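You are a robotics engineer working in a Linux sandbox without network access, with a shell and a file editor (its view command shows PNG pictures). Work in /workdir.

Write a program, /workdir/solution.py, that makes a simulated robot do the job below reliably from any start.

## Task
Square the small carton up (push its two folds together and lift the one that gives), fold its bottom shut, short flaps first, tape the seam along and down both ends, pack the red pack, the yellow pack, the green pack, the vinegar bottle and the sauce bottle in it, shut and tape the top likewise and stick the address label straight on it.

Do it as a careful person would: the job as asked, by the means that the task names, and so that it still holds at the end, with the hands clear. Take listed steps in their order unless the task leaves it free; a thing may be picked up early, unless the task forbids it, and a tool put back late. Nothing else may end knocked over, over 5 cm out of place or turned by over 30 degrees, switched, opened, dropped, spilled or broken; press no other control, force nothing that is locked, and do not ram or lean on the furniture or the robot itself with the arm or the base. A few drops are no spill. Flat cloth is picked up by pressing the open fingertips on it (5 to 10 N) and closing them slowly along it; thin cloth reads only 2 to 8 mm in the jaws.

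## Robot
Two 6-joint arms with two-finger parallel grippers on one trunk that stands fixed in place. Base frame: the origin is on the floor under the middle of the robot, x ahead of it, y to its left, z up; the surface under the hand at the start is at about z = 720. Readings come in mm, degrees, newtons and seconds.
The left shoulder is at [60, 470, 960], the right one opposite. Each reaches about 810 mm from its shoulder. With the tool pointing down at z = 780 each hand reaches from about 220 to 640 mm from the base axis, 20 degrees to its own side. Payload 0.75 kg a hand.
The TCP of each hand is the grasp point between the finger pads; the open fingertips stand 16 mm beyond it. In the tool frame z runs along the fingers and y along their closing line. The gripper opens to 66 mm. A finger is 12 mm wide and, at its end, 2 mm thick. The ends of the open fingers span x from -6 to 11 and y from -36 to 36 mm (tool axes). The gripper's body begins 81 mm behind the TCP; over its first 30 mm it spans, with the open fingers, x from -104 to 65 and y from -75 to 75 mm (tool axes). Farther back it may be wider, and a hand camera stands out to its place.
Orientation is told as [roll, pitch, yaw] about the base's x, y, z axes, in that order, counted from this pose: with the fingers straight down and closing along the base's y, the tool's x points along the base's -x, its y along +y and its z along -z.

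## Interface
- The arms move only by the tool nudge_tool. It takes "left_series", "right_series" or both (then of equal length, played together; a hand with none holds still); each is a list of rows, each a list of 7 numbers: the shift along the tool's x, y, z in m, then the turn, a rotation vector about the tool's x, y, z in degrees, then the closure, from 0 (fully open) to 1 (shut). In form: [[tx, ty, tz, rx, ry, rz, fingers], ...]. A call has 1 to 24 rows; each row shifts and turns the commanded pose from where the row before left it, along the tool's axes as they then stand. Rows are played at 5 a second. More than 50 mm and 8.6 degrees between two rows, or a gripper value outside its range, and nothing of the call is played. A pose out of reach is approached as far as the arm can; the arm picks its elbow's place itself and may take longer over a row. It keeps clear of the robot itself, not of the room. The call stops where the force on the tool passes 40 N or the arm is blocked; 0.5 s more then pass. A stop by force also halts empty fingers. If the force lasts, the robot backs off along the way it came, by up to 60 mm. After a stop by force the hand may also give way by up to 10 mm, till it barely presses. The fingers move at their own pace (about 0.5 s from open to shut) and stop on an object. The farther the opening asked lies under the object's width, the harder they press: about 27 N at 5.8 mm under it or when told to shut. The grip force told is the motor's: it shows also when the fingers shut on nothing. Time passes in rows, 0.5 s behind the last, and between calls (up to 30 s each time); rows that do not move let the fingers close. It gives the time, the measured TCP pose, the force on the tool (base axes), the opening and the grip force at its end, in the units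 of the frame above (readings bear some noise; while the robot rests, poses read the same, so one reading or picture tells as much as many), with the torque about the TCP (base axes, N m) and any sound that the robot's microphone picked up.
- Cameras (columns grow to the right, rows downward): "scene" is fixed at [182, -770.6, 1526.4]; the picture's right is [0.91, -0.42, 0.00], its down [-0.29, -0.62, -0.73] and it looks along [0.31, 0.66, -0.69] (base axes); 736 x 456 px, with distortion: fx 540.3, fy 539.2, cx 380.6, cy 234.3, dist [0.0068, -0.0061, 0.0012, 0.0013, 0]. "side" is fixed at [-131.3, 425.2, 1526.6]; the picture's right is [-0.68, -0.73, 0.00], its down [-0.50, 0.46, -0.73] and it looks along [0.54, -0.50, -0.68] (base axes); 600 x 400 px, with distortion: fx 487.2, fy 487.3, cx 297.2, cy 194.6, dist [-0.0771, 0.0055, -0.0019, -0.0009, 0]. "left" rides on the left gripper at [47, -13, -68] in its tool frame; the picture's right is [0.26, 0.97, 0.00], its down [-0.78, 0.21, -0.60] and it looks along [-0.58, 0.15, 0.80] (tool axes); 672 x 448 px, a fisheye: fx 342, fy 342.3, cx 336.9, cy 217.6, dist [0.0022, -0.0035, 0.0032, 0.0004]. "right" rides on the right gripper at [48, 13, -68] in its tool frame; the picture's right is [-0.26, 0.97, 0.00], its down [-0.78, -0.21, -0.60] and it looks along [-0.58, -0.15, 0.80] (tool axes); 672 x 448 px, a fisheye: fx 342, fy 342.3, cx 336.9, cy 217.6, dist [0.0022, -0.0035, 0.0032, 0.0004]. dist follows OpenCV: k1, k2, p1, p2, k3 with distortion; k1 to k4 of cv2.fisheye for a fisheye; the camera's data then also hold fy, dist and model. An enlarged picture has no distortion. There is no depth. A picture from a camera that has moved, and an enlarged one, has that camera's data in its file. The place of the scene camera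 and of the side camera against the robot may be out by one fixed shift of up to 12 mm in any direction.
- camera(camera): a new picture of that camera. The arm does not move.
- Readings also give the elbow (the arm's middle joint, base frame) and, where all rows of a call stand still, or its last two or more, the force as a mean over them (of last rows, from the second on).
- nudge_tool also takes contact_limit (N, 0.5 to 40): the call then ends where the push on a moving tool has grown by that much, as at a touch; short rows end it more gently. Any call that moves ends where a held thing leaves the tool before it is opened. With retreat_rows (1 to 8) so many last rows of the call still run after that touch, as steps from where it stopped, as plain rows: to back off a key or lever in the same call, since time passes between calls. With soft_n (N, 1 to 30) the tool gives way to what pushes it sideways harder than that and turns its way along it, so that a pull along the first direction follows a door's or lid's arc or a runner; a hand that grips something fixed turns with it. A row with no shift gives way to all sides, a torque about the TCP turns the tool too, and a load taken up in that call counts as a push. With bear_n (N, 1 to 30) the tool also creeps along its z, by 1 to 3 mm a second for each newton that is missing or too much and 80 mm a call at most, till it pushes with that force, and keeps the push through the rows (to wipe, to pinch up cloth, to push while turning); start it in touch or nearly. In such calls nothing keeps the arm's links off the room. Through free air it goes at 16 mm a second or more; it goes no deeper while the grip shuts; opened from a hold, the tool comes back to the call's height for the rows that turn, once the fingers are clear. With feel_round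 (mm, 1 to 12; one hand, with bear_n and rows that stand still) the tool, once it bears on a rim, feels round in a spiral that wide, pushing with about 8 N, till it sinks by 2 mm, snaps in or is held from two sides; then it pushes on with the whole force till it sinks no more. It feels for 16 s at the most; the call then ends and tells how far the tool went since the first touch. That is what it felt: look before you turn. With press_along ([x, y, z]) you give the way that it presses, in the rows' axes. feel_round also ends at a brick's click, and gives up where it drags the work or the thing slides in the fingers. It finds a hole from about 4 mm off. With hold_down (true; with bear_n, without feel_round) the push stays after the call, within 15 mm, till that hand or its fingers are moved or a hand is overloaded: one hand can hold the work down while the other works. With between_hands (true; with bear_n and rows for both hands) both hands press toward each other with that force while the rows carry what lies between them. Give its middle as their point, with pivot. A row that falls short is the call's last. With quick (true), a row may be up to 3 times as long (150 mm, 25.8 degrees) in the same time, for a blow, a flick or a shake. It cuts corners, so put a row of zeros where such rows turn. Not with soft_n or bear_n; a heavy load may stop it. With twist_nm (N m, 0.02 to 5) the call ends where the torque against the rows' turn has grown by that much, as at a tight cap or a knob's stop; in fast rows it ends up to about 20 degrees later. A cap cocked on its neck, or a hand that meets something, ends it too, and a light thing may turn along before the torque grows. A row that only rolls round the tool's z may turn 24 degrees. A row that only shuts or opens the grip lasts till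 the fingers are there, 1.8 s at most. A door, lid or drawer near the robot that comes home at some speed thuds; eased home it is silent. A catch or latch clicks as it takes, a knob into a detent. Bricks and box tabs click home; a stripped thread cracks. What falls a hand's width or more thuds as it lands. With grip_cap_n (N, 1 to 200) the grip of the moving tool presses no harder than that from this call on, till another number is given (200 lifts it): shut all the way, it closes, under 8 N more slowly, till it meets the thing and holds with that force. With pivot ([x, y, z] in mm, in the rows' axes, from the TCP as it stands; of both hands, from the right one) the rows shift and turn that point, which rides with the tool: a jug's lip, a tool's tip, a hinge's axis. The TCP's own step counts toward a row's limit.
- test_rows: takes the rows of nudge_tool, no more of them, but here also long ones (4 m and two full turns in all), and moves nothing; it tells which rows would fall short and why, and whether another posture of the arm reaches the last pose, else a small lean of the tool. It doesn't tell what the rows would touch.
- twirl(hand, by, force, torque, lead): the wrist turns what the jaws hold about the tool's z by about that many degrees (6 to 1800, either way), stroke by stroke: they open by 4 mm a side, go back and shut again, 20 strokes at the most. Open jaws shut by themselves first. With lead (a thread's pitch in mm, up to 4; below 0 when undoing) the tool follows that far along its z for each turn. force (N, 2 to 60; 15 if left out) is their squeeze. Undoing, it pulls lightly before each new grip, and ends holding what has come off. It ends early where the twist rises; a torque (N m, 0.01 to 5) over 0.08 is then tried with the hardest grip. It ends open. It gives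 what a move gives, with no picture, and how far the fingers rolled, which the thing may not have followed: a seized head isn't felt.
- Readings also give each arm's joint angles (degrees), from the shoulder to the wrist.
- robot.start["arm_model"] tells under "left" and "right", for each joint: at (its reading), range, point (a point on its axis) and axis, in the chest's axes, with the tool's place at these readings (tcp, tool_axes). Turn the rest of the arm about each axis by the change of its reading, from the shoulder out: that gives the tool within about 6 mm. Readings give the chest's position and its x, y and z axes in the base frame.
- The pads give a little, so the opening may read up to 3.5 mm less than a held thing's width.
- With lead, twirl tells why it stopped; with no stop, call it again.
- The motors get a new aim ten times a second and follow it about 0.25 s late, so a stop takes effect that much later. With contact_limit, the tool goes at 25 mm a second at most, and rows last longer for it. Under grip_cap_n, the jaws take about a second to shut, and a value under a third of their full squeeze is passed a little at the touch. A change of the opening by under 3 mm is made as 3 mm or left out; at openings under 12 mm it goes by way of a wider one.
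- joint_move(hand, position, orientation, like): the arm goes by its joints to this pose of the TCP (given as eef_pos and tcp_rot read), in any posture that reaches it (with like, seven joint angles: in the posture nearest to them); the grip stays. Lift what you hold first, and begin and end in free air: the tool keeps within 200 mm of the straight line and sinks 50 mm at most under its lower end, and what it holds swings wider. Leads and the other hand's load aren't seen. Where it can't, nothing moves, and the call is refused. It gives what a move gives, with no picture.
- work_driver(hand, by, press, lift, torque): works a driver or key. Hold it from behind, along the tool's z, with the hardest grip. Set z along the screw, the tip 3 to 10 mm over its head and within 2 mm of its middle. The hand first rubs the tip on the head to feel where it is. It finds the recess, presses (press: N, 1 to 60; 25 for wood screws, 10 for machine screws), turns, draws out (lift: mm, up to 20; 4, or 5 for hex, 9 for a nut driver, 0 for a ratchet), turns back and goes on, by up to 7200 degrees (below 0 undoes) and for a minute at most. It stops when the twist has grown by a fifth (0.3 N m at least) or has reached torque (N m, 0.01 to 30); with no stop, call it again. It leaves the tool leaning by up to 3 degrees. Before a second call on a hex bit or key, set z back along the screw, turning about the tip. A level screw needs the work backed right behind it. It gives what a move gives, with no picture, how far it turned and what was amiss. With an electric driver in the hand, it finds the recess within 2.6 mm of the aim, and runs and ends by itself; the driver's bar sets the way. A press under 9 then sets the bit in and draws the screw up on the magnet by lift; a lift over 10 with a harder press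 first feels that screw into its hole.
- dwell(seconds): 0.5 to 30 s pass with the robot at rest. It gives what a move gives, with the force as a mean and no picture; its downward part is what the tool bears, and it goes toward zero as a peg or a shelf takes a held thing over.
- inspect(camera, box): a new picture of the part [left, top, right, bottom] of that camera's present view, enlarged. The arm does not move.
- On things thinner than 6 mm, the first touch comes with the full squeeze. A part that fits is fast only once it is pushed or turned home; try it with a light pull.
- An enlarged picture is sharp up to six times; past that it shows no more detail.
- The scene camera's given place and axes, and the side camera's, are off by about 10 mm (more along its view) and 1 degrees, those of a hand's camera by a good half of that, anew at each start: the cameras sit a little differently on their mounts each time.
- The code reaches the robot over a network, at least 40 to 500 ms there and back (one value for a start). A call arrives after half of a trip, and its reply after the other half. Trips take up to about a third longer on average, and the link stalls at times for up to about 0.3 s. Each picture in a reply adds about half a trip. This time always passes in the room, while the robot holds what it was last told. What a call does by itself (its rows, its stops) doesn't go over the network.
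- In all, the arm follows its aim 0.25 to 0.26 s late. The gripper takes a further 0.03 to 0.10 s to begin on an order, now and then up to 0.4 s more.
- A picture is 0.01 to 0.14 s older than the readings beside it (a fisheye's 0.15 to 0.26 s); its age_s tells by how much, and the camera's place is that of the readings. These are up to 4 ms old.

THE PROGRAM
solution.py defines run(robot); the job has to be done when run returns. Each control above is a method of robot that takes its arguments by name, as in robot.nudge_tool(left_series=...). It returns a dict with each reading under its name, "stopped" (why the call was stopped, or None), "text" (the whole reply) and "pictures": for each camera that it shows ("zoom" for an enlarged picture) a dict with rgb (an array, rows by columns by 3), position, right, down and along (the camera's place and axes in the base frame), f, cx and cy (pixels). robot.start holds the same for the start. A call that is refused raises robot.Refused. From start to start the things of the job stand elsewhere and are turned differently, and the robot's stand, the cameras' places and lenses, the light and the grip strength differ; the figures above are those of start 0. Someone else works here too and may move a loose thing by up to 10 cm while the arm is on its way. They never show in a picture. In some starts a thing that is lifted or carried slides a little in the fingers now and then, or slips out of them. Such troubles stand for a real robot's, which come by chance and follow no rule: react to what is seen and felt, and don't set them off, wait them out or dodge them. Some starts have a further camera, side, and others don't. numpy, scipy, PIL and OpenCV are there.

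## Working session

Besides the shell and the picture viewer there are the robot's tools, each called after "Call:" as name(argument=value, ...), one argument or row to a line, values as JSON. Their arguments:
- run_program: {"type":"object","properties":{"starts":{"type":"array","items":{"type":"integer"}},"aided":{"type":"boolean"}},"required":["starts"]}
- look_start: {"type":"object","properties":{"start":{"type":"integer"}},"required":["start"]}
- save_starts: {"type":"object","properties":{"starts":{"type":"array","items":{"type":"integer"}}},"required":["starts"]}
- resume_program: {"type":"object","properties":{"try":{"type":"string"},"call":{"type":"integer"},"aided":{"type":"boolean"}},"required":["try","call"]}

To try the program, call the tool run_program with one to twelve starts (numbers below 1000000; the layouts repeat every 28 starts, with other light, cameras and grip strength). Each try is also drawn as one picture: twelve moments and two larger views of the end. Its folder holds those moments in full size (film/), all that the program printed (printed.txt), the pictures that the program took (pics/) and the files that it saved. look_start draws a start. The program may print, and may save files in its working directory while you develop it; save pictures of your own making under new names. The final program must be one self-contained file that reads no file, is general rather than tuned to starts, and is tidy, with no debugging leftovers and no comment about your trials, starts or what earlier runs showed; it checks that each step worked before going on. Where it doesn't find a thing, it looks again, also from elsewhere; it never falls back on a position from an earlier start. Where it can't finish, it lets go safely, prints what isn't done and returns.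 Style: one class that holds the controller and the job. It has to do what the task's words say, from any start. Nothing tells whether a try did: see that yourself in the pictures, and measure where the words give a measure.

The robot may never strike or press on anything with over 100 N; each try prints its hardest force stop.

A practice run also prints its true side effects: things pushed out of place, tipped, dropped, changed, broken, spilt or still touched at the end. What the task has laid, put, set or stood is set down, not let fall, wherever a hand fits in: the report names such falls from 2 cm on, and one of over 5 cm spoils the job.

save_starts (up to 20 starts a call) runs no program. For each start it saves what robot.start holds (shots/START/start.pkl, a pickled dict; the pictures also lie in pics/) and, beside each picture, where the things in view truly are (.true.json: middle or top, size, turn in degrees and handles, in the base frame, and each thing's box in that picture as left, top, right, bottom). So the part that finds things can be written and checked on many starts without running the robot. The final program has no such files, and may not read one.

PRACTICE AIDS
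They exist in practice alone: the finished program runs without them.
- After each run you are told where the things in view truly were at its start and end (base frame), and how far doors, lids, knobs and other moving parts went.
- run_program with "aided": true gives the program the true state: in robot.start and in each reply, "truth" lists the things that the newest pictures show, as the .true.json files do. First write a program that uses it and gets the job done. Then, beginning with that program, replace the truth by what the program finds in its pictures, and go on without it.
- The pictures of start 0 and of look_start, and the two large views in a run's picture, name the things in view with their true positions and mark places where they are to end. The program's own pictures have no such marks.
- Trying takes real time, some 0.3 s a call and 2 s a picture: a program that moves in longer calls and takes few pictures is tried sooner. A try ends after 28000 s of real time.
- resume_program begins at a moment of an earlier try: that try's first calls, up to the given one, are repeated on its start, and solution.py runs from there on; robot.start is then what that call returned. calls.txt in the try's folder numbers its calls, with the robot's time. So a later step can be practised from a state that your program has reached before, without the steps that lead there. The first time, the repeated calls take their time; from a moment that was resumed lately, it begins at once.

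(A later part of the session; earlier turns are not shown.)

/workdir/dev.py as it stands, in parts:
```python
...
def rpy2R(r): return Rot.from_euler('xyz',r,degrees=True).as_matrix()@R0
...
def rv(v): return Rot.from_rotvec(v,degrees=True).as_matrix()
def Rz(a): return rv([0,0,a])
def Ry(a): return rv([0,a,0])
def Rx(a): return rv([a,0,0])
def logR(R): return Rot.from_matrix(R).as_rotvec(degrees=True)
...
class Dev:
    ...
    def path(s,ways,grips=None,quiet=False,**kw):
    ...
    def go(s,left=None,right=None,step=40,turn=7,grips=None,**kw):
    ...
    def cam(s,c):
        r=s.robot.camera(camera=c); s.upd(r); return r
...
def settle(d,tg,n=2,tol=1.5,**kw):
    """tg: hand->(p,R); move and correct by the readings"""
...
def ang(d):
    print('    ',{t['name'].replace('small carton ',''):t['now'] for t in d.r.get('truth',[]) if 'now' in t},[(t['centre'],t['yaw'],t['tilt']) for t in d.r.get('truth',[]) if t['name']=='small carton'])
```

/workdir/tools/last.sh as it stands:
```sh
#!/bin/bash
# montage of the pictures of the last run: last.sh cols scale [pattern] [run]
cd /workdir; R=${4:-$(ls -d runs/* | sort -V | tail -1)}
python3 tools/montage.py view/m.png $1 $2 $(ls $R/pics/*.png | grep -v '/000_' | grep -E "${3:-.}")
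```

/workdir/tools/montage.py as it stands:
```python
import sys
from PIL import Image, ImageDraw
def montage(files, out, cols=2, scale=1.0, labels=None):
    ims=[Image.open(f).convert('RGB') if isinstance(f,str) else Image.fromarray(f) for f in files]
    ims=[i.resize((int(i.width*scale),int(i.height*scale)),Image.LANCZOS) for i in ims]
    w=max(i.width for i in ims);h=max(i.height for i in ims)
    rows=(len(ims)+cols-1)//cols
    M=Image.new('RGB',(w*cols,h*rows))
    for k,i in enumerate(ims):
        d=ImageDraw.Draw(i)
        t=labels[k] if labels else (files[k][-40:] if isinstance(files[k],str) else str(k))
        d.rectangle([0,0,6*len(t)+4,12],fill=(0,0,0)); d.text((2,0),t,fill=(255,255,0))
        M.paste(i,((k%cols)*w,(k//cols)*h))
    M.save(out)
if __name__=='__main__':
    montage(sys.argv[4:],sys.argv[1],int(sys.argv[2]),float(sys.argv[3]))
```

View /workdir/view/m.png

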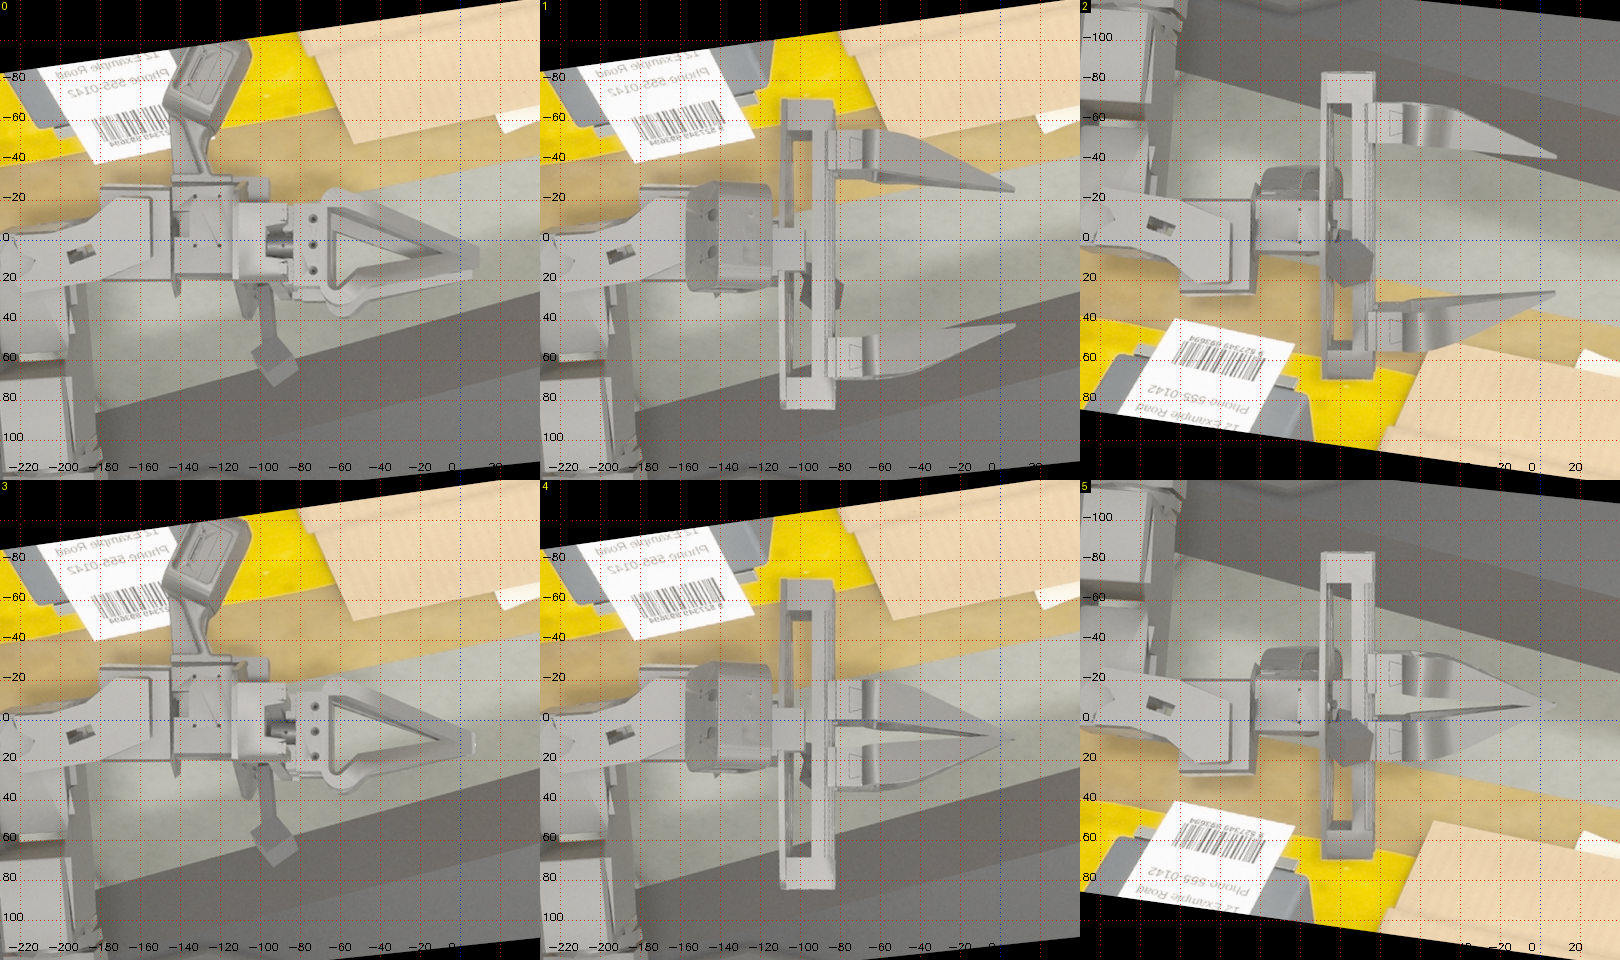

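```bash
cd /workdir; cat > solution.py <<'E'
import sys,os; sys.path.insert(0,'/workdir')
from dev import *
def run(robot):
    d=Dev(robot)
    c=d.T['small carton']; C=np.array(c['centre'],float); a=np.radians(c['yaw']); u=np.array([np.cos(a),np.sin(a),0]); Z=np.array([0,0,1.])
    L=C-110*u; Rr=C+260*u; L[2]=Rr[2]=720
    RL=rpy2R([-15,0,0]); RR=rpy2R([5,0,0])
    d.go(left=(L-u*20+Z*150,RL),right=(Rr+u*20+Z*150,RR),grips={'left':1,'right':1},quiet=True)
    settle(d,dict(left=(L-u*15+Z*25,RL),right=(Rr+u*12+Z*25,RR)))
    d.go(left=(d.cmd['left'][0]-Z*11,None),right=(d.cmd['right'][0]-Z*11,None),step=4)
    d.go(left=(d.cmd['left'][0]+u*12,None),right=(d.cmd['right'][0]-u*14,None),step=4)
    d.cam('right'); ang(d)
    p0=d.cmd['right'][0].copy()
    for th in (8,16,30,45,60,75,90):
        t=np.radians(th)
        d.go(right=(p0+Z*150*np.sin(t)-u*150*(1-np.cos(t)),None),step=8)
        d.cam('scene'); ang(d)
E
```

```text
(no output)
```

Call:
run_program(
  starts=[13],
  aided=true,
)

```text
start 13: the program ran to its end; ended at 19 s after 21 calls; force stops 0; side effects: none; picture: runs/008_start13/film.png
truly, at the start (base frame, mm): small carton middle [396.0, 50.0, 722.0], turned -91.0 degrees; red pack middle [400.0, 326.0, 782.0], turned 91.0 degrees; small carton inside top [334.0, 52.0, 798.0], turned -91.0 degrees; yellow pack middle [325.0, 320.0, 782.0], turned 94.0 degrees; green pack middle [250.0, 314.0, 782.0], turned 97.0 degrees; vinegar bottle middle [363.0, 418.0, 772.0], turned 94.0 degrees; sauce bottle middle [273.0, 411.0, 772.0], turned 94.0 degrees; address label middle [442.0, -327.0, 795.0], turned -86.0 degrees; small carton front bottom flap middle [289.0, 53.0, 722.0], turned to 0.0 degrees (shut 90.0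, open 0.0); small carton left bottom flap middle [294.0, 88.0, 728.0], turned to 0.0 degrees (shut 90.0, open 0.0); small carton back bottom flap middle [286.0, -97.0, 731.0], turned to 0.0 degrees (shut 90.0, open 0.0); small carton left wall middle [396.0, 85.0, 728.0], turned to 2.0 degrees (shut 90.0, open 0.0); small carton back wall middle [392.0, -100.0, 731.0], turned to 178.0 degrees (shut 90.0, open 0.0); small carton right bottom flap middle [289.0, -132.0, 724.0], turned to -0.0 degrees (shut 90.0, open 0.0); sampler tray middle [322.0, 360.0, 727.0], turned 94.0 degrees; small carton right wall middle [391.0, -135.0, 724.0], turned to 2.0 degrees (shut 90.0, open 0.0)
truly, at the end (base frame, mm): small carton middle [397.0, 55.0, 722.0], turned -92.0 degrees; red pack middle [400.0, 326.0, 782.0], turned 91.0 degrees; small carton inside top [335.0, 58.0, 798.0], turned -92.0 degrees; yellow pack middle [325.0, 320.0, 782.0], turned 94.0 degrees; green pack middle [250.0, 314.0, 782.0], turned 97.0 degrees; vinegar bottle middle [363.0, 418.0, 772.0], turned 94.0 degrees; sauce bottle middle [273.0, 411.0, 772.0], turned 94.0 degrees; address label middle [442.0, -327.0, 795.0], turned -86.0 degrees; small carton left wall middle [398.0, 90.0, 728.0], turned to 2.0 degrees (shut 90.0, open 0.0); small carton left bottom flap middle [296.0, 94.0, 728.0], turned to 0.0 degrees (shut 90.0, open 0.0); small carton left top flap middle [501.0, 86.0, 728.0], turned to 0.0 degrees (shut 90.0, open 0.0); small carton back wall middle [391.0, -95.0, 731.0], turned to 178.0 degrees (shut 90.0, open 0.0); small carton front bottom flap middle [291.0, 59.0, 722.0], turned to 0.0 degrees (shut 90.0, open 0.0); small carton front top flap middle [503.0, 51.0, 722.0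], turned to 0.0 degrees (shut 90.0, open 0.0); small carton right wall middle [389.0, -130.0, 724.0], turned to 2.0 degrees (shut 90.0, open 0.0); small carton back top flap middle [497.0, -99.0, 731.0], turned to 0.0 degrees (shut 90.0, open 0.0)
truly, parts that move: small carton front bottom flap turns from 90 (shut) to 0 (open) degrees: 0 at the start, 0 to 0 on the way, 0 at the end; small carton left bottom flap turns from 90 (shut) to 0 (open) degrees: 0 at the start, 0 to 0 on the way, 0 at the end; small carton back bottom flap turns from 90 (shut) to 0 (open) degrees: 0 at the start, 0 to 0 on the way, 0 at the end; small carton left wall turns from 90 (shut) to 0 (open) degrees: 2 at the start, 2 to 2 on the way, 2 at the end; small carton back wall turns from 90 (shut) to 0 (open) degrees: 178 at the start, 178 to 178 on the way, 178 at the end; small carton right bottom flap turns from 90 (shut) to 0 (open) degrees: -0 at the start, -0 to -0 on the way, -0 at the end; small carton right wall turns from 90 (shut) to 0 (open) degrees: 2 at the start, 2 to 2 on the way, 2 at the end; small carton left top flap turns from 90 (shut) to 0 (open) degrees: 0 at the start, 0 to 0 on the way, 0 at the end
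t wall': 2.0, 'back wall': 178.0, 'left bottom flap': 0.0, 'right bottom flap': -0.0, 'left top flap': 0.0, 'back top flap': 0.0} [([396.0, 50.0, 722.0], -91.0, 0)]
t9 r p[ 386.1 -210.3  741.7] e[-5.4 -1.6 -9. ] er[-0.2  1.2  0.1] F[-0.3 -0.8 -3.7] w0.0 g24.3 q[ 37  35   0 106   7  38  31] 
     {'right wall': 2.0, 'left wall': 2.0, 'back wall': 178.0, 'left bottom flap': 0.0, 'right bottom flap': -0.0, 'left top flap': 0.0, 'front bottom flap': 0.0} [([397.0, 55.0, 722.0], -92.0, 0)]
t10 r p[ 387.4 -205.4  762.9] e[-4.2 -1.  -8.3] er[-0.1  1.3  0. ] F[ 0.  -0.4 -2.7] w0.0 g24.0 q[ 37  32   0 105   6  42  32] 
     {'right wall': 2.0, 'left wall': 2.0, 'back wall': 178.0, 'left bottom flap': 0.0, 'right bottom flap': -0.0, 'left top flap': 0.0, 'back top flap': 0.0} [([397.0, 55.0, 722.0], -92.0, 0)]
t12 r p[ 387.8 -190.7  794.9] e[-4.  -0.6 -9.9] er[-0.2  1.3  0. ] F[ 0.8 -0.5 -2.6] w0.0 g24.4 q[ 39  29   0 102   6  47  35] 
     {'left wall': 2.0, 'right wall': 2.0, 'back wall': 178.0, 'left bottom flap': 0.0, 'left top flap': 0.0, 'right bottom flap': -0.0, 'back top flap': 0.0, 'front bottom flap': 0.0} [([397.0, 55.0, 722.0], -92.0, 0)]
t14 r p[ 388.1 -167.9  825.1] e[ -4.1  -1.7 -10.8] er[-0.3  1.3  0. ] F[ 0.7 -0.5 -2. ] w0.0 g23.9 q[41 28  0 97  5 53 38] 
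     {'left wall': 2.0, 'right wall': 2.0, 'back wall': 178.0, 'left bottom flap': 0.0, 'left top flap': 0.0, 'right bottom flap': -0.0, 'front bottom flap': 0.0, 'back top flap': 0.0} [([397.0, 55.0, 722.0], -92.0, 0)]
t16 r p[ 390.7 -134.8  859.4] e[-2.1  0.4 -0.3] er[0.4 0.4 0. ] F[-2.9 -1.5 -0.1] w0.0 g24.2 q[44 28  0 89  4 60 42] 
     {'left wall': 2.0, 'left bottom flap': 0.0, 'back wall': 178.0, 'right wall': 2.0, 'left top flap': 0.0, 'front bottom flap': 0.0, 'front top flap': 0.0, 'back top flap': 0.0} [([397.0, 55.0, 722.0], -92.0, 0)]
t18 r p[391.2 -99.7 875.9] e[-2.2 -0.7  1.2] er[0.6 0.2 0.1] F[-2.9 -4.   0.4] w0.0 g24.0 q[47 31  0 81  4 65 45] 
     {'left wall': 2.0, 'left bottom flap': 0.0, 'left top flap': 0.0, 'back wall': 178.0, 'right wall': 2.0, 'front bottom flap': 0.0, 'front top flap': 0.0, 'back top flap': 0.0} [([397.0, 55.0, 722.0], -92.0, 0)]
t19 r p[392.2 -60.9 881.6] e[-1.9 -0.7  1.8] er[0.5 0.2 0.2] F[-3.6 -3.8  0.1] w0.0 g24.5 q[50 36  0 70  4 70 48] 
     {'left wall': 2.0, 'left bottom flap': 0.0, 'left top flap': 0.0, 'back wall': 178.0, 'front bottom flap': 0.0, 'front top flap': 0.0, 'right wall': 2.0, 'back top flap': 0.0} [([397.0, 55.0, 722.0], -92.0, 0)]
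```

```bash
cd /workdir; tools/last.sh 4 0.6
```

```text
(no output)
```

View /workdir/view/m.png

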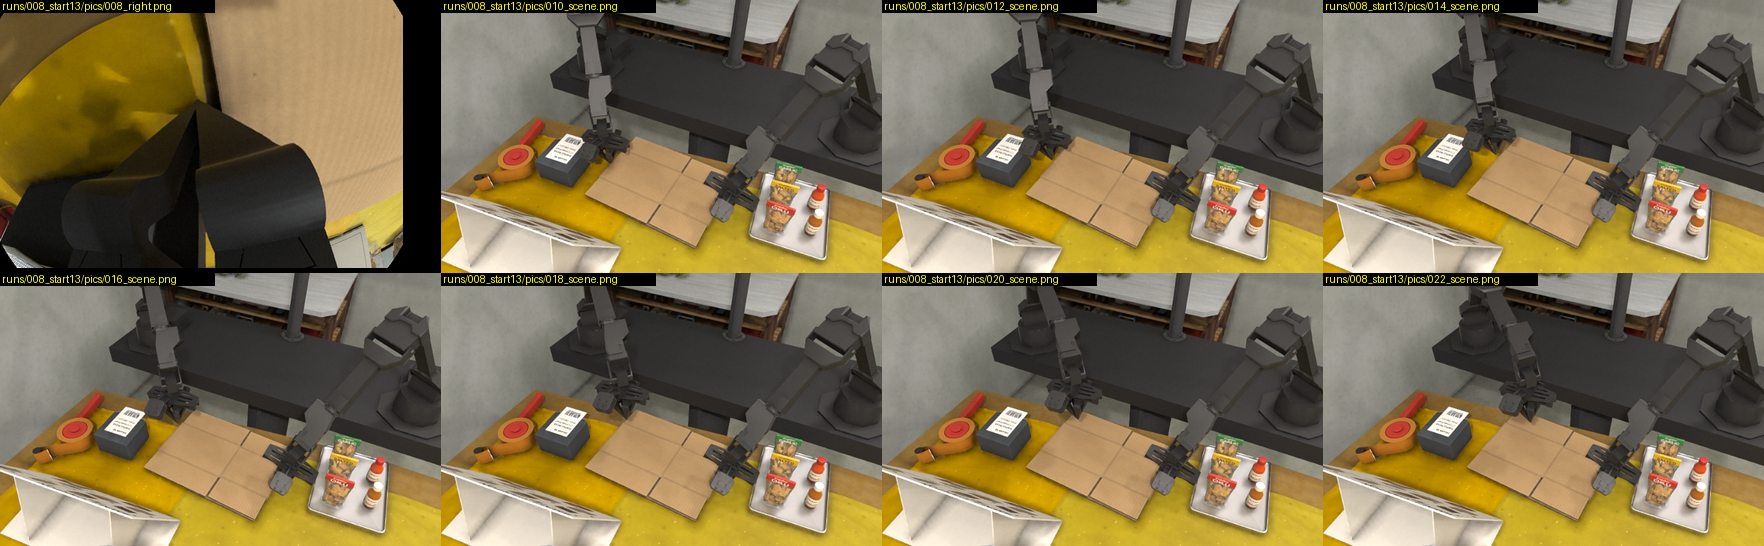

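```bash
cd /workdir; cat >> dev.py <<'E'
import sys as _sys
def tolog():
    _sys.stdout=open('log.txt','w',buffering=1)
def ang(d):
    sh=lambda n:''.join(w[0] for w in n.split()[2:])
    print('    ',' '.join(f"{sh(t['name'])}:{t['now']:.0f}" for t in sorted(d.r.get('truth',[]),key=lambda t:t['name']) if 'now' in t),[(t['centre'],t['yaw'],t['tilt']) for t in d.r.get('truth',[]) if t['name']=='small carton'])
Z=np.array([0,0,1.])
E
cat > tools/log.sh <<'E'
#!/bin/bash
cd /workdir; R=$(ls -d runs/* | sort -V | tail -1); cat $R/log.txt | cut -c1-${1:-220}
E
chmod +x tools/log.sh
cat > solution.py <<'E'
import sys,os; sys.path.insert(0,'/workdir')
from dev import *
def run(robot):
    tolog(); d=Dev(robot)
    c=d.T['small carton']; C=np.array(c['centre'],float); a=np.radians(c['yaw']); u=np.array([np.cos(a),np.sin(a),0])
    L=C-110*u; Rr=C+260*u; L[2]=Rr[2]=720
    RL=rpy2R([-15,0,0]); RR=rpy2R([5,0,0])
    d.go(left=(L-u*20+Z*150,RL),right=(Rr+u*20+Z*150,RR),grips={'left':1,'right':1},quiet=True)
    settle(d,dict(left=(L-u*15+Z*25,RL),right=(Rr+u*12+Z*25,RR)))
    d.go(left=(d.cmd['left'][0]-Z*11,None),right=(d.cmd['right'][0]-Z*11,None),step=4)
    d.go(left=(d.cmd['left'][0]+u*12,None),right=(d.cmd['right'][0]-u*14,None),step=4)
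    for i in range(4):
        d.go(left=(d.cmd['left'][0]+u*3,None),right=(d.cmd['right'][0]-u*3,None),step=4)
    d.cam('right'); ang(d)
    p0=d.cmd['right'][0].copy()
    for th in (8,16,30,45,60,75,90):
        t=np.radians(th)
        d.go(right=(p0+Z*150*np.sin(t)-u*150*(1-np.cos(t)),None),step=8)
        d.cam('scene'); ang(d)
E
```

```text
(no output)
```

Call:
run_program(
  starts=[13],
  aided=true,
)

```text
start 13: the program ran to its end; ended at 23 s after 25 calls; force stops 1, the hardest at 40 N; side effects: sampler is still touched; picture: runs/009_start13/film.png
truly, at the start (base frame, mm): small carton middle [396.0, 50.0, 722.0], turned -91.0 degrees; red pack middle [400.0, 326.0, 782.0], turned 91.0 degrees; small carton inside top [334.0, 52.0, 798.0], turned -91.0 degrees; yellow pack middle [325.0, 320.0, 782.0], turned 94.0 degrees; green pack middle [250.0, 314.0, 782.0], turned 97.0 degrees; vinegar bottle middle [363.0, 418.0, 772.0], turned 94.0 degrees; sauce bottle middle [273.0, 411.0, 772.0], turned 94.0 degrees; address label middle [442.0, -327.0, 795.0], turned -86.0 degrees; small carton front bottom flap middle [289.0, 53.0, 722.0], turned to 0.0 degrees (shut 90.0, open 0.0); small carton left bottom flap middle [294.0, 88.0, 728.0], turned to 0.0 degrees (shut 90.0, open 0.0); small carton back bottom flap middle [286.0, -97.0, 731.0], turned to 0.0 degrees (shut 90.0, open 0.0); small carton left wall middle [396.0, 85.0, 728.0], turned to 2.0 degrees (shut 90.0, open 0.0); small carton back wall middle [392.0, -100.0, 731.0], turned to 178.0 degrees (shut 90.0, open 0.0); small carton right bottom flap middle [289.0, -132.0, 724.0], turned to -0.0 degrees (shut 90.0, open 0.0); sampler tray middle [322.0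, 360.0, 727.0], turned 94.0 degrees; small carton right wall middle [391.0, -135.0, 724.0], turned to 2.0 degrees (shut 90.0, open 0.0)
truly, at the end (base frame, mm): small carton middle [395.0, 53.0, 722.0], turned -91.0 degrees; red pack middle [400.0, 326.0, 782.0], turned 91.0 degrees; small carton inside top [333.0, 55.0, 798.0], turned -91.0 degrees; yellow pack middle [325.0, 320.0, 782.0], turned 94.0 degrees; green pack middle [250.0, 314.0, 782.0], turned 97.0 degrees; vinegar bottle middle [363.0, 418.0, 772.0], turned 94.0 degrees; sauce bottle middle [273.0, 411.0, 772.0], turned 94.0 degrees; address label middle [442.0, -327.0, 795.0], turned -86.0 degrees; small carton left wall middle [396.0, 88.0, 728.0], turned to 2.0 degrees (shut 90.0, open 0.0); small carton left top flap middle [499.0, 86.0, 728.0], turned to 0.0 degrees (shut 90.0, open 0.0); small carton left bottom flap middle [294.0, 91.0, 728.0], turned to 0.0 degrees (shut 90.0, open 0.0); small carton back wall middle [392.0, -97.0, 731.0], turned to 178.0 degrees (shut 90.0, open 0.0); small carton front top flap middle [502.0, 51.0, 722.0], turned to 0.0 degrees (shut 90.0, open 0.0); small carton front bottom flap middle [289.0, 56.0, 722.0], turned to 0.0 degrees (shut 90.0, open 0.0); small carton right wall middle [391.0, -132.0, 724.0], turned to 2.0 degrees (shut 90.0, open 0.0); small carton back top flap middle [498.0, -99.0, 731.0], turned to 0.0 degrees (shut 90.0, open 0.0)
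truly, parts that move: small carton front bottom flap turns from 90 (shut) to 0 (open) degrees: 0 at the start, 0 to 0 on the way, 0 at the end; small carton left bottom flap turns from 90 (shut) to 0 (open) degrees: 0 at the start, 0 to 0 on the way, 0 at the end; small carton back bottom flap turns from 90 (shut) to 0 (open) degrees: 0 at the start, 0 to 0 on the way, 0 at the end; small carton left wall turns from 90 (shut) to 0 (open) degrees: 2 at the start, 2 to 2 on the way, 2 at the end; small carton back wall turns from 90 (shut) to 0 (open) degrees: 178 at the start, 178 to 178 on the way, 178 at the end; small carton right bottom flap turns from 90 (shut) to 0 (open) degrees: -0 at the start, -0 to -0 on the way, -0 at the end; small carton right wall turns from 90 (shut) to 0 (open) degrees: 2 at the start, 2 to 2 on the way, 2 at the end; small carton left top flap turns from 90 (shut) to 0 (open) degrees: 0 at the start, 0 to 0 on the way, 0 at the end
```

```bash
cd /workdir; tools/log.sh; tools/last.sh 4 0.6
```

```text
settled left [397.8 174.7 743.8] err [-0.4 -0.3 -1.2] [0.1 0.  0. ] cmd- [-6.2 -0.  -3.6] F [ 0.7 -1.7  1.5]
settled right [ 390.8 -220.8  744.6] err [-0.5  1.2 -0.4] [0.2 0.1 0.2] cmd- [-0.  -2.2 -4.2] F [-1.2 -0.5  1.7]
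t6 l p[396.8 174.8 736.6] e[ 4.8 -0.2  6.2] er[-0.1 -0.5  0.1] F[-0.8  2.3  8.1] w0.0 g23.9 q[ 36  37   0 104  23  32  16] 
t6 r p[ 389.8 -221.6  737.8] e[-1.4  2.6  8. ] er[0.7 0.3 0.1] F[-7.1 -6.  16.5] w0.0 g24.4 q[ 35  34   0 108   7  36  29] 
t8 l p[397.3 174.4 736.2] e[ 5.5 11.4  5.8] er[0.4 0.2 1.1] F[-11.4  14.5  20.9] w0.0 g24.9 q[ 36  37   0 104  22  33  18] 
t8 r p[ 390.5 -220.8  737.5] e[ -1.  -10.6   7.7] er[-0.3  1.4 -0.9] F[-17.1 -17.8  28.9] w0.0 g23.9 q[ 35  35   0 106   7  38  30] 
t9 l p[396.8 174.3 736.7] e[ 5.1 14.3  6.3] er[0.5 0.5 1.3] F[-1.5  1.9  7.1] w0.0 g24.5 q[ 36  37   0 103  22  33  19] stopped in row 1 (right hand): the force on the tool passed its limit at 40 N (the readings are from
t9 r p[ 391.3 -218.4  738. ] e[ -0.2 -11.2   8.2] er[-0.4  1.3 -1. ] F[ 0.3  0.  -0.5] w0.0 g0.1 q[ 35  35   0 106   6  38  31] stopped in row 1 (right hand): the force on the tool passed its limit at 40 N (the readings 
    stops so far 1, the hardest at 40 N
    stopped in row 1 (right hand) the force on the tool passed its limit at 40 N (the readings are from after the stop); the commanded pose is now the measured one
t10 l p[396.8 174.3 736.8] e[0.1 3.  0.1] er[0.  0.  0.1] F[-4.2  4.   6.2] w0.0 g24.0 q[ 36  37   0 103  22  33  19] 
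t10 r p[ 390.6 -219.   738. ] e[-0.8 -3.6  0. ] er[-0.2  0.2 -0.1] F[-1.2 -1.7  0.2] w0.0 g0.0 q[ 35  35   0 106   6  38  31] 
    stops so far 1, the hardest at 40 N
t10 l p[397.3 172.3 737.7] e[0.6 4.  1. ] er[ 0.  -0.2  0.2] F[-3.4  3.9  1.8] w0.0 g24.0 q[ 36  37   0 103  22  33  20] 
t10 r p[ 391.5 -215.7  739.2] e[ 0.1 -3.3  1.2] er[-0.1  0.1 -0.1] F[-2.9 -3.1  1.4] w0.0 g0.0 q[ 36  35   0 105   6  38  32] 
    stops so far 1, the hardest at 40 N
t11 l p[398.8 169.1 738.5] e[2.2 3.8 1.8] er[-0.1 -0.4  0.3] F[-3.6  3.   1.4] w0.0 g24.8 q[ 36  38   0 102  22  34  20] 
t11 r p[ 390.8 -212.9  739.3] e[-0.7 -3.5  1.3] er[-0.1  0.1 -0.1] F[-2.6 -1.8  1.2] w0.0 g0.0 q[ 36  36   0 105   6  39  32] 
    stops so far 1, the hardest at 40 N
     bw:178 fbf:0 lbf:0 ltf:0 lw:2 rbf:-0 rw:2 [([395.0, 54.0, 722.0], -91.0, 0)]
t13 r p[ 386.9 -213.5  749.7] e[-4.6 -5.6 -9.2] er[-0.9  1.2 -0.2] F[ 0.  -0.6 -2.9] w0.0 g0.0 q[ 36  34   0 105   6  42  33] 
    stops so far 1, the hardest at 40 N
     bw:178 fbf:0 lbf:0 ltf:0 lw:2 rbf:-0 rw:2 [([395.0, 54.0, 722.0], -91.0, 0)]
t14 r p[ 386.  -208.2  770.2] e[-5.6 -4.6 -9.1] er[-0.9  1.2 -0.2] F[ 0.9  0.8 -2.4] w0.0 g0.1 q[ 37  32   0 104   6  45  34] 
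    stops so far 1, the hardest at 40 N
     bbf:0 bw:178 lbf:0 ltf:0 lw:2 rbf:-0 rw:2 [([395.0, 54.0, 722.0], -91.0, 0)]
t16 r p[ 387.2 -195.2  803.4] e[-4.6 -5.9 -9.6] er[-1.   1.2 -0.1] F[-0.3  0.9 -3.1] w0.0 g0.0 q[ 38  29   0 101   5  50  36] 
    stops so far 1, the hardest at 40 N
     bw:178 fbf:0 ftf:0 lbf:0 ltf:0 lw:2 rbf:-0 rw:2 [([395.0, 54.0, 722.0], -91.0, 0)]
t18 r p[ 389.3 -172.8  833.6] e[ -2.9  -7.3 -10.5] er[-1.1  1.2 -0.1] F[-0.1  0.  -3. ] w0.0 g0.1 q[40 28  0 96  4 57 39] 
    stops so far 1, the hardest at 40 N
     bw:178 fbf:0 ftf:0 lbf:0 ltf:0 lw:2 rbf:-0 rw:2 [([395.0, 53.0, 722.0], -91.0, 0)]
t19 r p[ 392.1 -139.   867.7] e[-0.7 -4.6 -0.2] er[-0.2  0.2 -0.1] F[-4.2 -3.2  0. ] w0.0 g0.0 q[43 28  0 88  4 63 42] 
    stops so far 1, the hardest at 40 N
     btf:0 bw:178 fbf:0 ftf:0 lbf:0 ltf:0 lw:2 rw:2 [([395.0, 53.0, 722.0], -91.0, 0)]
t21 r p[ 391.  -101.9  882.5] e[-2.4 -3.7 -0.4] er[-0.3  0.2  0. ] F[-3.8 -4.2  0.3] w0.0 g0.0 q[47 31  0 79  4 68 46] 
    stops so far 1, the hardest at 40 N
     btf:0 bw:178 fbf:0 ftf:0 lbf:0 ltf:0 lw:2 rw:2 [([395.0, 53.0, 722.0], -91.0, 0)]
t23 r p[395.1 -64.  887.5] e[ 1.  -4.6 -0.5] er[-0.3  0.2 -0.1] F[-3.4 -4.7 -0.1] w0.0 g0.2 q[49 37  0 67  4 74 49] 
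    stops so far 1, the hardest at 40 N
     btf:0 bw:178 fbf:0 ftf:0 lbf:0 ltf:0 lw:2 rw:2 [([395.0, 53.0, 722.0], -91.0, 0)]
```

View /workdir/view/m.png

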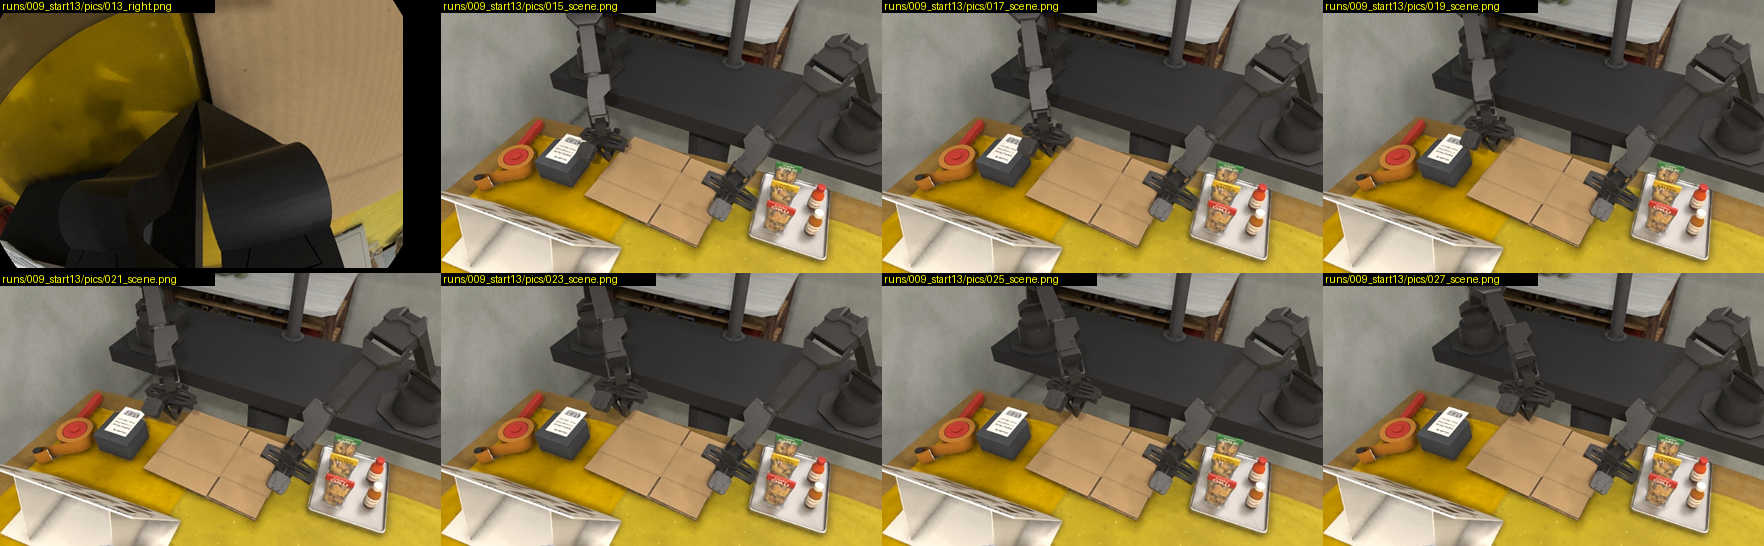

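```bash
cd /workdir; cat > kin.py <<'E'
import numpy as np
from dev import *
L1=np.hypot(300,59.55); A1=np.degrees(np.arctan2(59.55,300)); L2=300.; L3=199.7
SIDE={'left':1,'right':-1}
def q6(r,h): return np.array(r[h+'_joint angles'],float)[[0,1,3,4,5,6]]
def chain(h,q):
    """joint points, axes, tcp, R"""
    s=SIDE[h]; S=np.array([60,470.*s,960])
    A=Rz(-s*q[0]); B=A@Ry(q[1]); E=S+B@[59.55,0,300]
    C=B@Ry(q[2]-90); W=E+C@[L2,0,0]
    D=C@Rx(SG[h][0]*q[3]); F=D@Ry(q[4]); G=F@Rx(SG[h][1]*q[5])
    R=np.column_stack([-G[:,2],G[:,1],G[:,0]])
    pts=[S,S,E,W,W,W]; ax=[-s*Z,A[:,1],A[:,1],SG[h][0]*C[:,0],D[:,1],SG[h][1]*F[:,0]]
    return np.array(pts),np.array(ax),W+L3*G[:,0],R
SG={'left':(-1,-1),'right':(1,1)}
def fk(h,q): return chain(h,q)[2:]
def ik(h,p,R,like=None):
    s=SIDE[h]; W=np.array(p)-L3*R[:,2]-[60,470*s,960]
    az=np.degrees(np.arctan2(W[1],W[0])); r=np.hypot(W[0],W[1]); d=np.hypot(r,W[2])
    if d>L1+L2: return None
    el=np.degrees(np.arctan2(W[2],r)); a=np.degrees(np.arccos((L1*L1+d*d-L2*L2)/(2*L1*d))); b=np.degrees(np.arccos((L2*L2+d*d-L1*L1)/(2*L2*d)))
    q2=90-(el+a)-A1; q3=90-q2-(el-b)
    C=Rz(az)@Ry(q2+q3-90); G=np.column_stack([R[:,2],R[:,1],-R[:,0]]); M=C.T@G
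    q5=np.degrees(np.arccos(np.clip(M[0,0],-1,1))); q4=np.degrees(np.arctan2(M[1,0],-M[2,0])); q6_=np.degrees(np.arctan2(M[0,1],M[0,2]))
    w=lambda x:(x+180)%360-180
    c=[np.array([-s*az,q2,q3,SG[h][0]*w(q4+k),sg*q5,SG[h][1]*w(q6_+k)]) for k,sg in((0,1),(180,-1))]
    return c[0] if like is None else min(c,key=lambda x:np.abs(x-like)[3:].sum())
def jac(h,q):
    P,A,t,R=chain(h,q)
    return np.vstack([np.cross(A,t-P).T/1000,A.T])
LO=np.array([-175,-104,2,-175,-105,-175.]); HI=np.array([175,70,178,175,126,175.])
E
python3 - <<'E'
import sys; sys.path.insert(0,'/workdir')
from kin import *
for s in (0,5,11):
  st=pickle.load(open(f'/workdir/shots/{s}/start.pkl','rb'))
  for h in ('left','right'):
    m=st['arm_model'][h]; q=np.array(m['at'])[[0,1,3,4,5,6]]
    P,A,t,R=chain(h,q); print(t-[0,0,960]-m['tcp'], logR(R@np.array(m['tool_axes'])), np.abs(A-np.array(m['axis'])[[0,1,3,4,5,6]]).max(1), ik(h,t,R)-q)
E
cat > solution.py <<'E'
import sys,os; sys.path.insert(0,'/workdir')
from kin import *
def run(robot):
    tolog(); d=Dev(robot); rng=np.random.default_rng(int(robot.start['left_eef_pos'][0]*10)); data=[]
    for i in range(70):
        tg={}
        for h,s in SIDE.items():
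            while True:
                if i%3==0:
                    p=np.array([rng.uniform(280,560),s*rng.uniform(130,450),rng.uniform(930,1150)]); R=rpy2R([-s*rng.uniform(-10,70),rng.uniform(-45,20),rng.uniform(-60,60)])
                else:
                    p=d.cmd[h][0]+rng.normal(size=3)*(6 if i%3==1 else 20); R=rv(rng.normal(size=3)*(1 if i%3==1 else 4))@d.cmd[h][1]
                q=ik(h,p,R)
                if q is not None and (q>LO+8).all() and (q<HI-8).all() and q[4]>20 and abs(q[3])<110 and abs(q[5])<140: break
            tg[h]=(p,R)
        old=dict(d.cmd)
        r=d.go(**tg,quiet=True)
        data.append((old,dict(d.cmd),{k:v for k,v in r.items() if k not in('pictures','truth')}))
    pickle.dump(data,open('data.pkl','wb'))
E
```

```text
[-0.1 -0.   0. ] [-0.  0. -0.] [0. 0. 0. 0. 0. 0.] [-0.  0. -0.  0.  0. -0.]
[-0.1  0.   0. ] [0. 0. 0.] [0. 0. 0. 0. 0. 0.] [-0. -0.  0. -0. -0. -0.]
[-0.   0.1  0. ] [ 0.  0. -0.] [0. 0. 0. 0. 0. 0.] [-0. -0. -0.  0.  0. -0.]
[-0.1  0.1  0. ] [-0.   0.   0.1] [0. 0. 0. 0. 0. 0.] [ 0. -0.  0.  0.  0.  0.]
[-0.1  0.   0. ] [-0.  0. -0.] [0. 0. 0. 0. 0. 0.] [ 0. -0.  0.  0. -0.  0.]
[-0.  -0.   0.1] [0. 0. 0.] [0. 0. 0. 0. 0. 0.] [ 0.  0. -0.  0.  0.  0.]
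```

Call:
run_program(
  starts=[13,2],
)

```text
start 13: the program ran to its end; ended at 115 s after 70 calls; force stops 0; side effects: none; picture: runs/010_start13/film.png
truly, at the start (base frame, mm): small carton middle [396.0, 50.0, 722.0], turned -91.0 degrees; red pack middle [400.0, 326.0, 782.0], turned 91.0 degrees; small carton inside top [334.0, 52.0, 798.0], turned -91.0 degrees; yellow pack middle [325.0, 320.0, 782.0], turned 94.0 degrees; green pack middle [250.0, 314.0, 782.0], turned 97.0 degrees; vinegar bottle middle [363.0, 418.0, 772.0], turned 94.0 degrees; sauce bottle middle [273.0, 411.0, 772.0], turned 94.0 degrees; address label middle [442.0, -327.0, 795.0], turned -86.0 degrees; small carton front bottom flap middle [289.0, 53.0, 722.0], turned to 0.0 degrees (shut 90.0, open 0.0); small carton left bottom flap middle [294.0, 88.0, 728.0], turned to 0.0 degrees (shut 90.0, open 0.0); small carton back bottom flap middle [286.0, -97.0, 731.0], turned to 0.0 degrees (shut 90.0, open 0.0); small carton left wall middle [396.0, 85.0, 728.0], turned to 2.0 degrees (shut 90.0, open 0.0); small carton back wall middle [392.0, -100.0, 731.0], turned to 178.0 degrees (shut 90.0, open 0.0); small carton right bottom flap middle [289.0, -132.0, 724.0], turned to -0.0 degrees (shut 90.0, open 0.0); sampler tray middle [322.0, 360.0, 727.0], turned 94.0 degrees; small carton right wall middle [391.0, -135.0, 724.0], turned to 2.0 degrees (shut 90.0, open 0.0)
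truly, at the end (base frame, mm): small carton middle [396.0, 50.0, 722.0], turned -91.0 degrees; red pack middle [400.0, 326.0, 782.0], turned 91.0 degrees; small carton inside top [334.0, 52.0, 798.0], turned -91.0 degrees; yellow pack middle [325.0, 320.0, 782.0], turned 94.0 degrees; green pack middle [250.0, 314.0, 782.0], turned 97.0 degrees; vinegar bottle middle [363.0, 418.0, 772.0], turned 94.0 degrees; sauce bottle middle [273.0, 411.0, 772.0], turned 94.0 degrees; address label middle [442.0, -327.0, 795.0], turned -86.0 degrees; small carton left wall middle [396.0, 85.0, 728.0], turned to 2.0 degrees (shut 90.0, open 0.0); small carton left bottom flap middle [294.0, 88.0, 728.0], turned to 0.0 degrees (shut 90.0, open 0.0); small carton left top flap middle [499.0, 83.0, 728.0], turned to 0.0 degrees (shut 90.0, open 0.0); small carton front bottom flap middle [289.0, 53.0, 722.0], turned to 0.0 degrees (shut 90.0, open 0.0); sampler tray middle [322.0, 360.0, 727.0], turned 94.0 degrees; small carton front top flap middle [502.0, 48.0, 722.0], turned to 0.0 degrees (shut 90.0, open 0.0); small carton back wall middle [392.0, -100.0, 731.0], turned to 178.0 degrees (shut 90.0, open 0.0); small carton back bottom flap middle [286.0, -97.0, 731.0], turned to 0.0 degrees (shut 90.0, open 0.0)
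truly, parts that move: small carton front bottom flap turns from 90 (shut) to 0 (open) degrees: 0 at the start, 0 to 0 on the way, 0 at the end; small carton left bottom flap turns from 90 (shut) to 0 (open) degrees: 0 at the start, 0 to 0 on the way, 0 at the end; small carton back bottom flap turns from 90 (shut) to 0 (open) degrees: 0 at the start, 0 to 0 on the way, 0 at the end; small carton left wall turns from 90 (shut) to 0 (open) degrees: 2 at the start, 2 to 2 on the way, 2 at the end; small carton back wall turns from 90 (shut) to 0 (open) degrees: 178 at the start, 178 to 178 on the way, 178 at the end; small carton right bottom flap turns from 90 (shut) to 0 (open) degrees: -0 at the start, -0 to -0 on the way, -0 at the end; small carton right wall turns from 90 (shut) to 0 (open) degrees: 2 at the start, 2 to 2 on the way, 2 at the end; small carton back top flap turns from 90 (shut) to 0 (open) degrees: 0 at the start, 0 to 0 on the way, 0 at the end

start 2: the program ran to its end; ended at 116 s after 70 calls; force stops 0; side effects: none; picture: runs/010_start2/film.png
truly, at the start (base frame, mm): small carton middle [447.0, -24.0, 722.0], turned -80.0 degrees; red pack middle [625.0, 317.0, 782.0], turned 148.0 degrees; small carton inside top [386.0, -35.0, 798.0], turned -80.0 degrees; yellow pack middle [589.0, 252.0, 782.0], turned 151.0 degrees; green pack middle [553.0, 186.0, 782.0], turned 154.0 degrees; vinegar bottle middle [528.0, 337.0, 772.0], turned 151.0 degrees; sauce bottle middle [484.0, 258.0, 772.0], turned 151.0 degrees; address label middle [553.0, -359.0, 795.0], turned -77.0 degrees; small carton left bottom flap middle [340.0, -8.0, 728.0], turned to 0.0 degrees (shut 90.0, open 0.0); small carton front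 bottom flap middle [343.0, -43.0, 722.0], turned to 0.0 degrees (shut 90.0, open 0.0); small carton back bottom flap middle [369.0, -191.0, 731.0], turned to 0.0 degrees (shut 90.0, open 0.0); small carton left wall middle [441.0, 10.0, 728.0], turned to 2.0 degrees (shut 90.0, open 0.0); small carton back wall middle [473.0, -172.0, 731.0], turned to 178.0 degrees (shut 90.0, open 0.0); small carton right bottom flap middle [379.0, -224.0, 724.0], turned to -0.0 degrees (shut 90.0, open 0.0); small carton right wall middle [480.0, -207.0, 724.0], turned to 2.0 degrees (shut 90.0, open 0.0); small carton left top flap middle [542.0, 28.0, 728.0], turned to 0.0 degrees (shut 90.0, open 0.0)
truly, at the end (base frame, mm): small carton middle [447.0, -24.0, 722.0], turned -80.0 degrees; red pack middle [625.0, 317.0, 782.0], turned 148.0 degrees; small carton inside top [386.0, -35.0, 798.0], turned -80.0 degrees; yellow pack middle [589.0, 252.0, 782.0], turned 151.0 degrees; green pack middle [553.0, 186.0, 782.0], turned 154.0 degrees; vinegar bottle middle [528.0, 337.0, 772.0], turned 151.0 degrees; sauce bottle middle [484.0, 258.0, 772.0], turned 151.0 degrees; address label middle [553.0, -359.0, 795.0], turned -77.0 degrees; small carton back bottom flap middle [369.0, -191.0, 731.0], turned to 0.0 degrees (shut 90.0, open 0.0); small carton front bottom flap middle [343.0, -43.0, 722.0], turned to 0.0 degrees (shut 90.0, open 0.0); small carton right bottom flap middle [379.0, -224.0, 724.0], turned to -0.0 degrees (shut 90.0, open 0.0); small carton left bottom flap middle [340.0, -8.0, 728.0], turned to 0.0 degrees (shut 90.0, open 0.0); small carton back wall middle [473.0, -172.0, 731.0], turned to 178.0 degrees (shut 90.0, open 0.0); small carton right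 wall middle [480.0, -207.0, 724.0], turned to 2.0 degrees (shut 90.0, open 0.0); small carton left wall middle [441.0, 10.0, 728.0], turned to 2.0 degrees (shut 90.0, open 0.0); small carton back top flap middle [578.0, -153.0, 731.0], turned to 0.0 degrees (shut 90.0, open 0.0)
truly, parts that move: small carton left bottom flap turns from 90 (shut) to 0 (open) degrees: 0 at the start, 0 to 0 on the way, 0 at the end; small carton front bottom flap turns from 90 (shut) to 0 (open) degrees: 0 at the start, 0 to 0 on the way, 0 at the end; small carton back bottom flap turns from 90 (shut) to 0 (open) degrees: 0 at the start, 0 to 0 on the way, 0 at the end; small carton left wall turns from 90 (shut) to 0 (open) degrees: 2 at the start, 2 to 2 on the way, 2 at the end; small carton back wall turns from 90 (shut) to 0 (open) degrees: 178 at the start, 178 to 178 on the way, 178 at the end; small carton right bottom flap turns from 90 (shut) to 0 (open) degrees: -0 at the start, -0 to -0 on the way, -0 at the end; small carton right wall turns from 90 (shut) to 0 (open) degrees: 2 at the start, 2 to 2 on the way, 2 at the end; small carton left top flap turns from 90 (shut) to 0 (open) degrees: 0 at the start, 0 to 0 on the way, 0 at the end
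```

```bash
cd /workdir; cat > tools/plot.py <<'E'
import numpy as np, cv2
def scatter(series,w=420,h=300,title=''):
    im=np.full((h,w,3),255,np.uint8)
    X=np.concatenate([np.asarray(s[0],float) for s in series]);Y=np.concatenate([np.asarray(s[1],float) for s in series])
    x0,x1,y0,y1=X.min(),X.max()+1e-9,Y.min(),Y.max()+1e-9
    px=lambda x:(40+(np.asarray(x)-x0)/(x1-x0)*(w-50)).astype(int); py=lambda y:(h-20-(np.asarray(y)-y0)/(y1-y0)*(h-40)).astype(int)
    for t in np.linspace(y0,y1,6): cv2.line(im,(40,int(py(t))),(w-10,int(py(t))),(225,)*3); cv2.putText(im,f'{t:.3g}',(0,int(py(t))),0,.33,(0,0,0))
    for t in np.linspace(x0,x1,6): cv2.line(im,(int(px(t)),20),(int(px(t)),h-20),(225,)*3); cv2.putText(im,f'{t:.3g}',(int(px(t))-12,h-6),0,.33,(0,0,0))
    cols=[(220,0,0),(0,0,220),(0,150,0),(200,120,0),(150,0,150),(0,150,150)]
    for k,s in enumerate(series):
        pts=np.column_stack([px(s[0]),py(s[1])])
        if len(s)>2: cv2.polylines(im,[pts.astype(np.int32)],False,cols[k%6],1)
        for p in pts: cv2.circle(im,tuple(int(v) for v in p),2,cols[k%6],-1)
    cv2.putText(im,title,(60,14),0,.45,(0,0,0)); return im
E
cat > /tmp/a.py <<'E'
import sys; sys.path.insert(0,'/workdir'); sys.path.insert(0,'/workdir/tools')
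from kin import *; from plot import *; from montage import montage
D=[]
for run in ('010_start13','010_start2'):
  data=pickle.load(open(f'/workdir/runs/{run}/data.pkl','rb'))
  for h in SIDE:
    qp=None
    for old,new,r in data:
        q=ik(h,np.array(r[h+'_eef_pos']),rpy2R(r[h+'_tcp_rot']),q6(r,h)); q=(q+q6(r,h))/2
        qc=ik(h,*new[h],q); 
        w=logR(old[h][1].T@new[h][1]); qb=ik(h,new[h][0]+(old[h][0]-new[h][0])*.1,old[h][1]@rv(w*.9),q)
        J=jac(h,q); tau=J.T@np.r_[r[h+'_force'],r[h+'_moment']]
        P,A,t,R=chain(h,q)
        # gravity torques of unit masses at elbow, wrist, hand
        g=np.array([0,0,-9.81]); tq=lambda pt,n:np.array([A[i]@np.cross((pt-P[i])/1000,g) if i<n else 0 for i in range(6)])
        G=np.array([tq(P[2],2),tq(P[3],3),tq(P[3]+R[:,2]*100,6),tq(P[3]-R[:,0]*30,6)])
        if qp is not None: D.append(dict(run=run,h=h,q=q,e=q-qc,dq=q-qp,dl=qc-qb,tau=tau,G=G))
        qp=q
pickle.dump(D,open('/tmp/D.pkl','wb'))
ims=[]
grp=[[x for x in D if x['run']==run and x['h']==h] for run in ('010_start13','010_start2') for h in SIDE]
for j in range(6): ims.append(scatter([([np.clip(x['dq'][j],-4,4) for x in g],[x['e'][j] for x in g]) for g in grp],title=f'      e vs dq {j}'))
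for j in range(6): ims.append(scatter([([x['tau'][j] for x in g],[x['e'][j] for x in g]) for g in grp],title=f'     e vs tau {j}'))
montage(ims,'/workdir/view/m.png',4,1)
E
python3 /tmp/a.py
```

```text
(no output)
```

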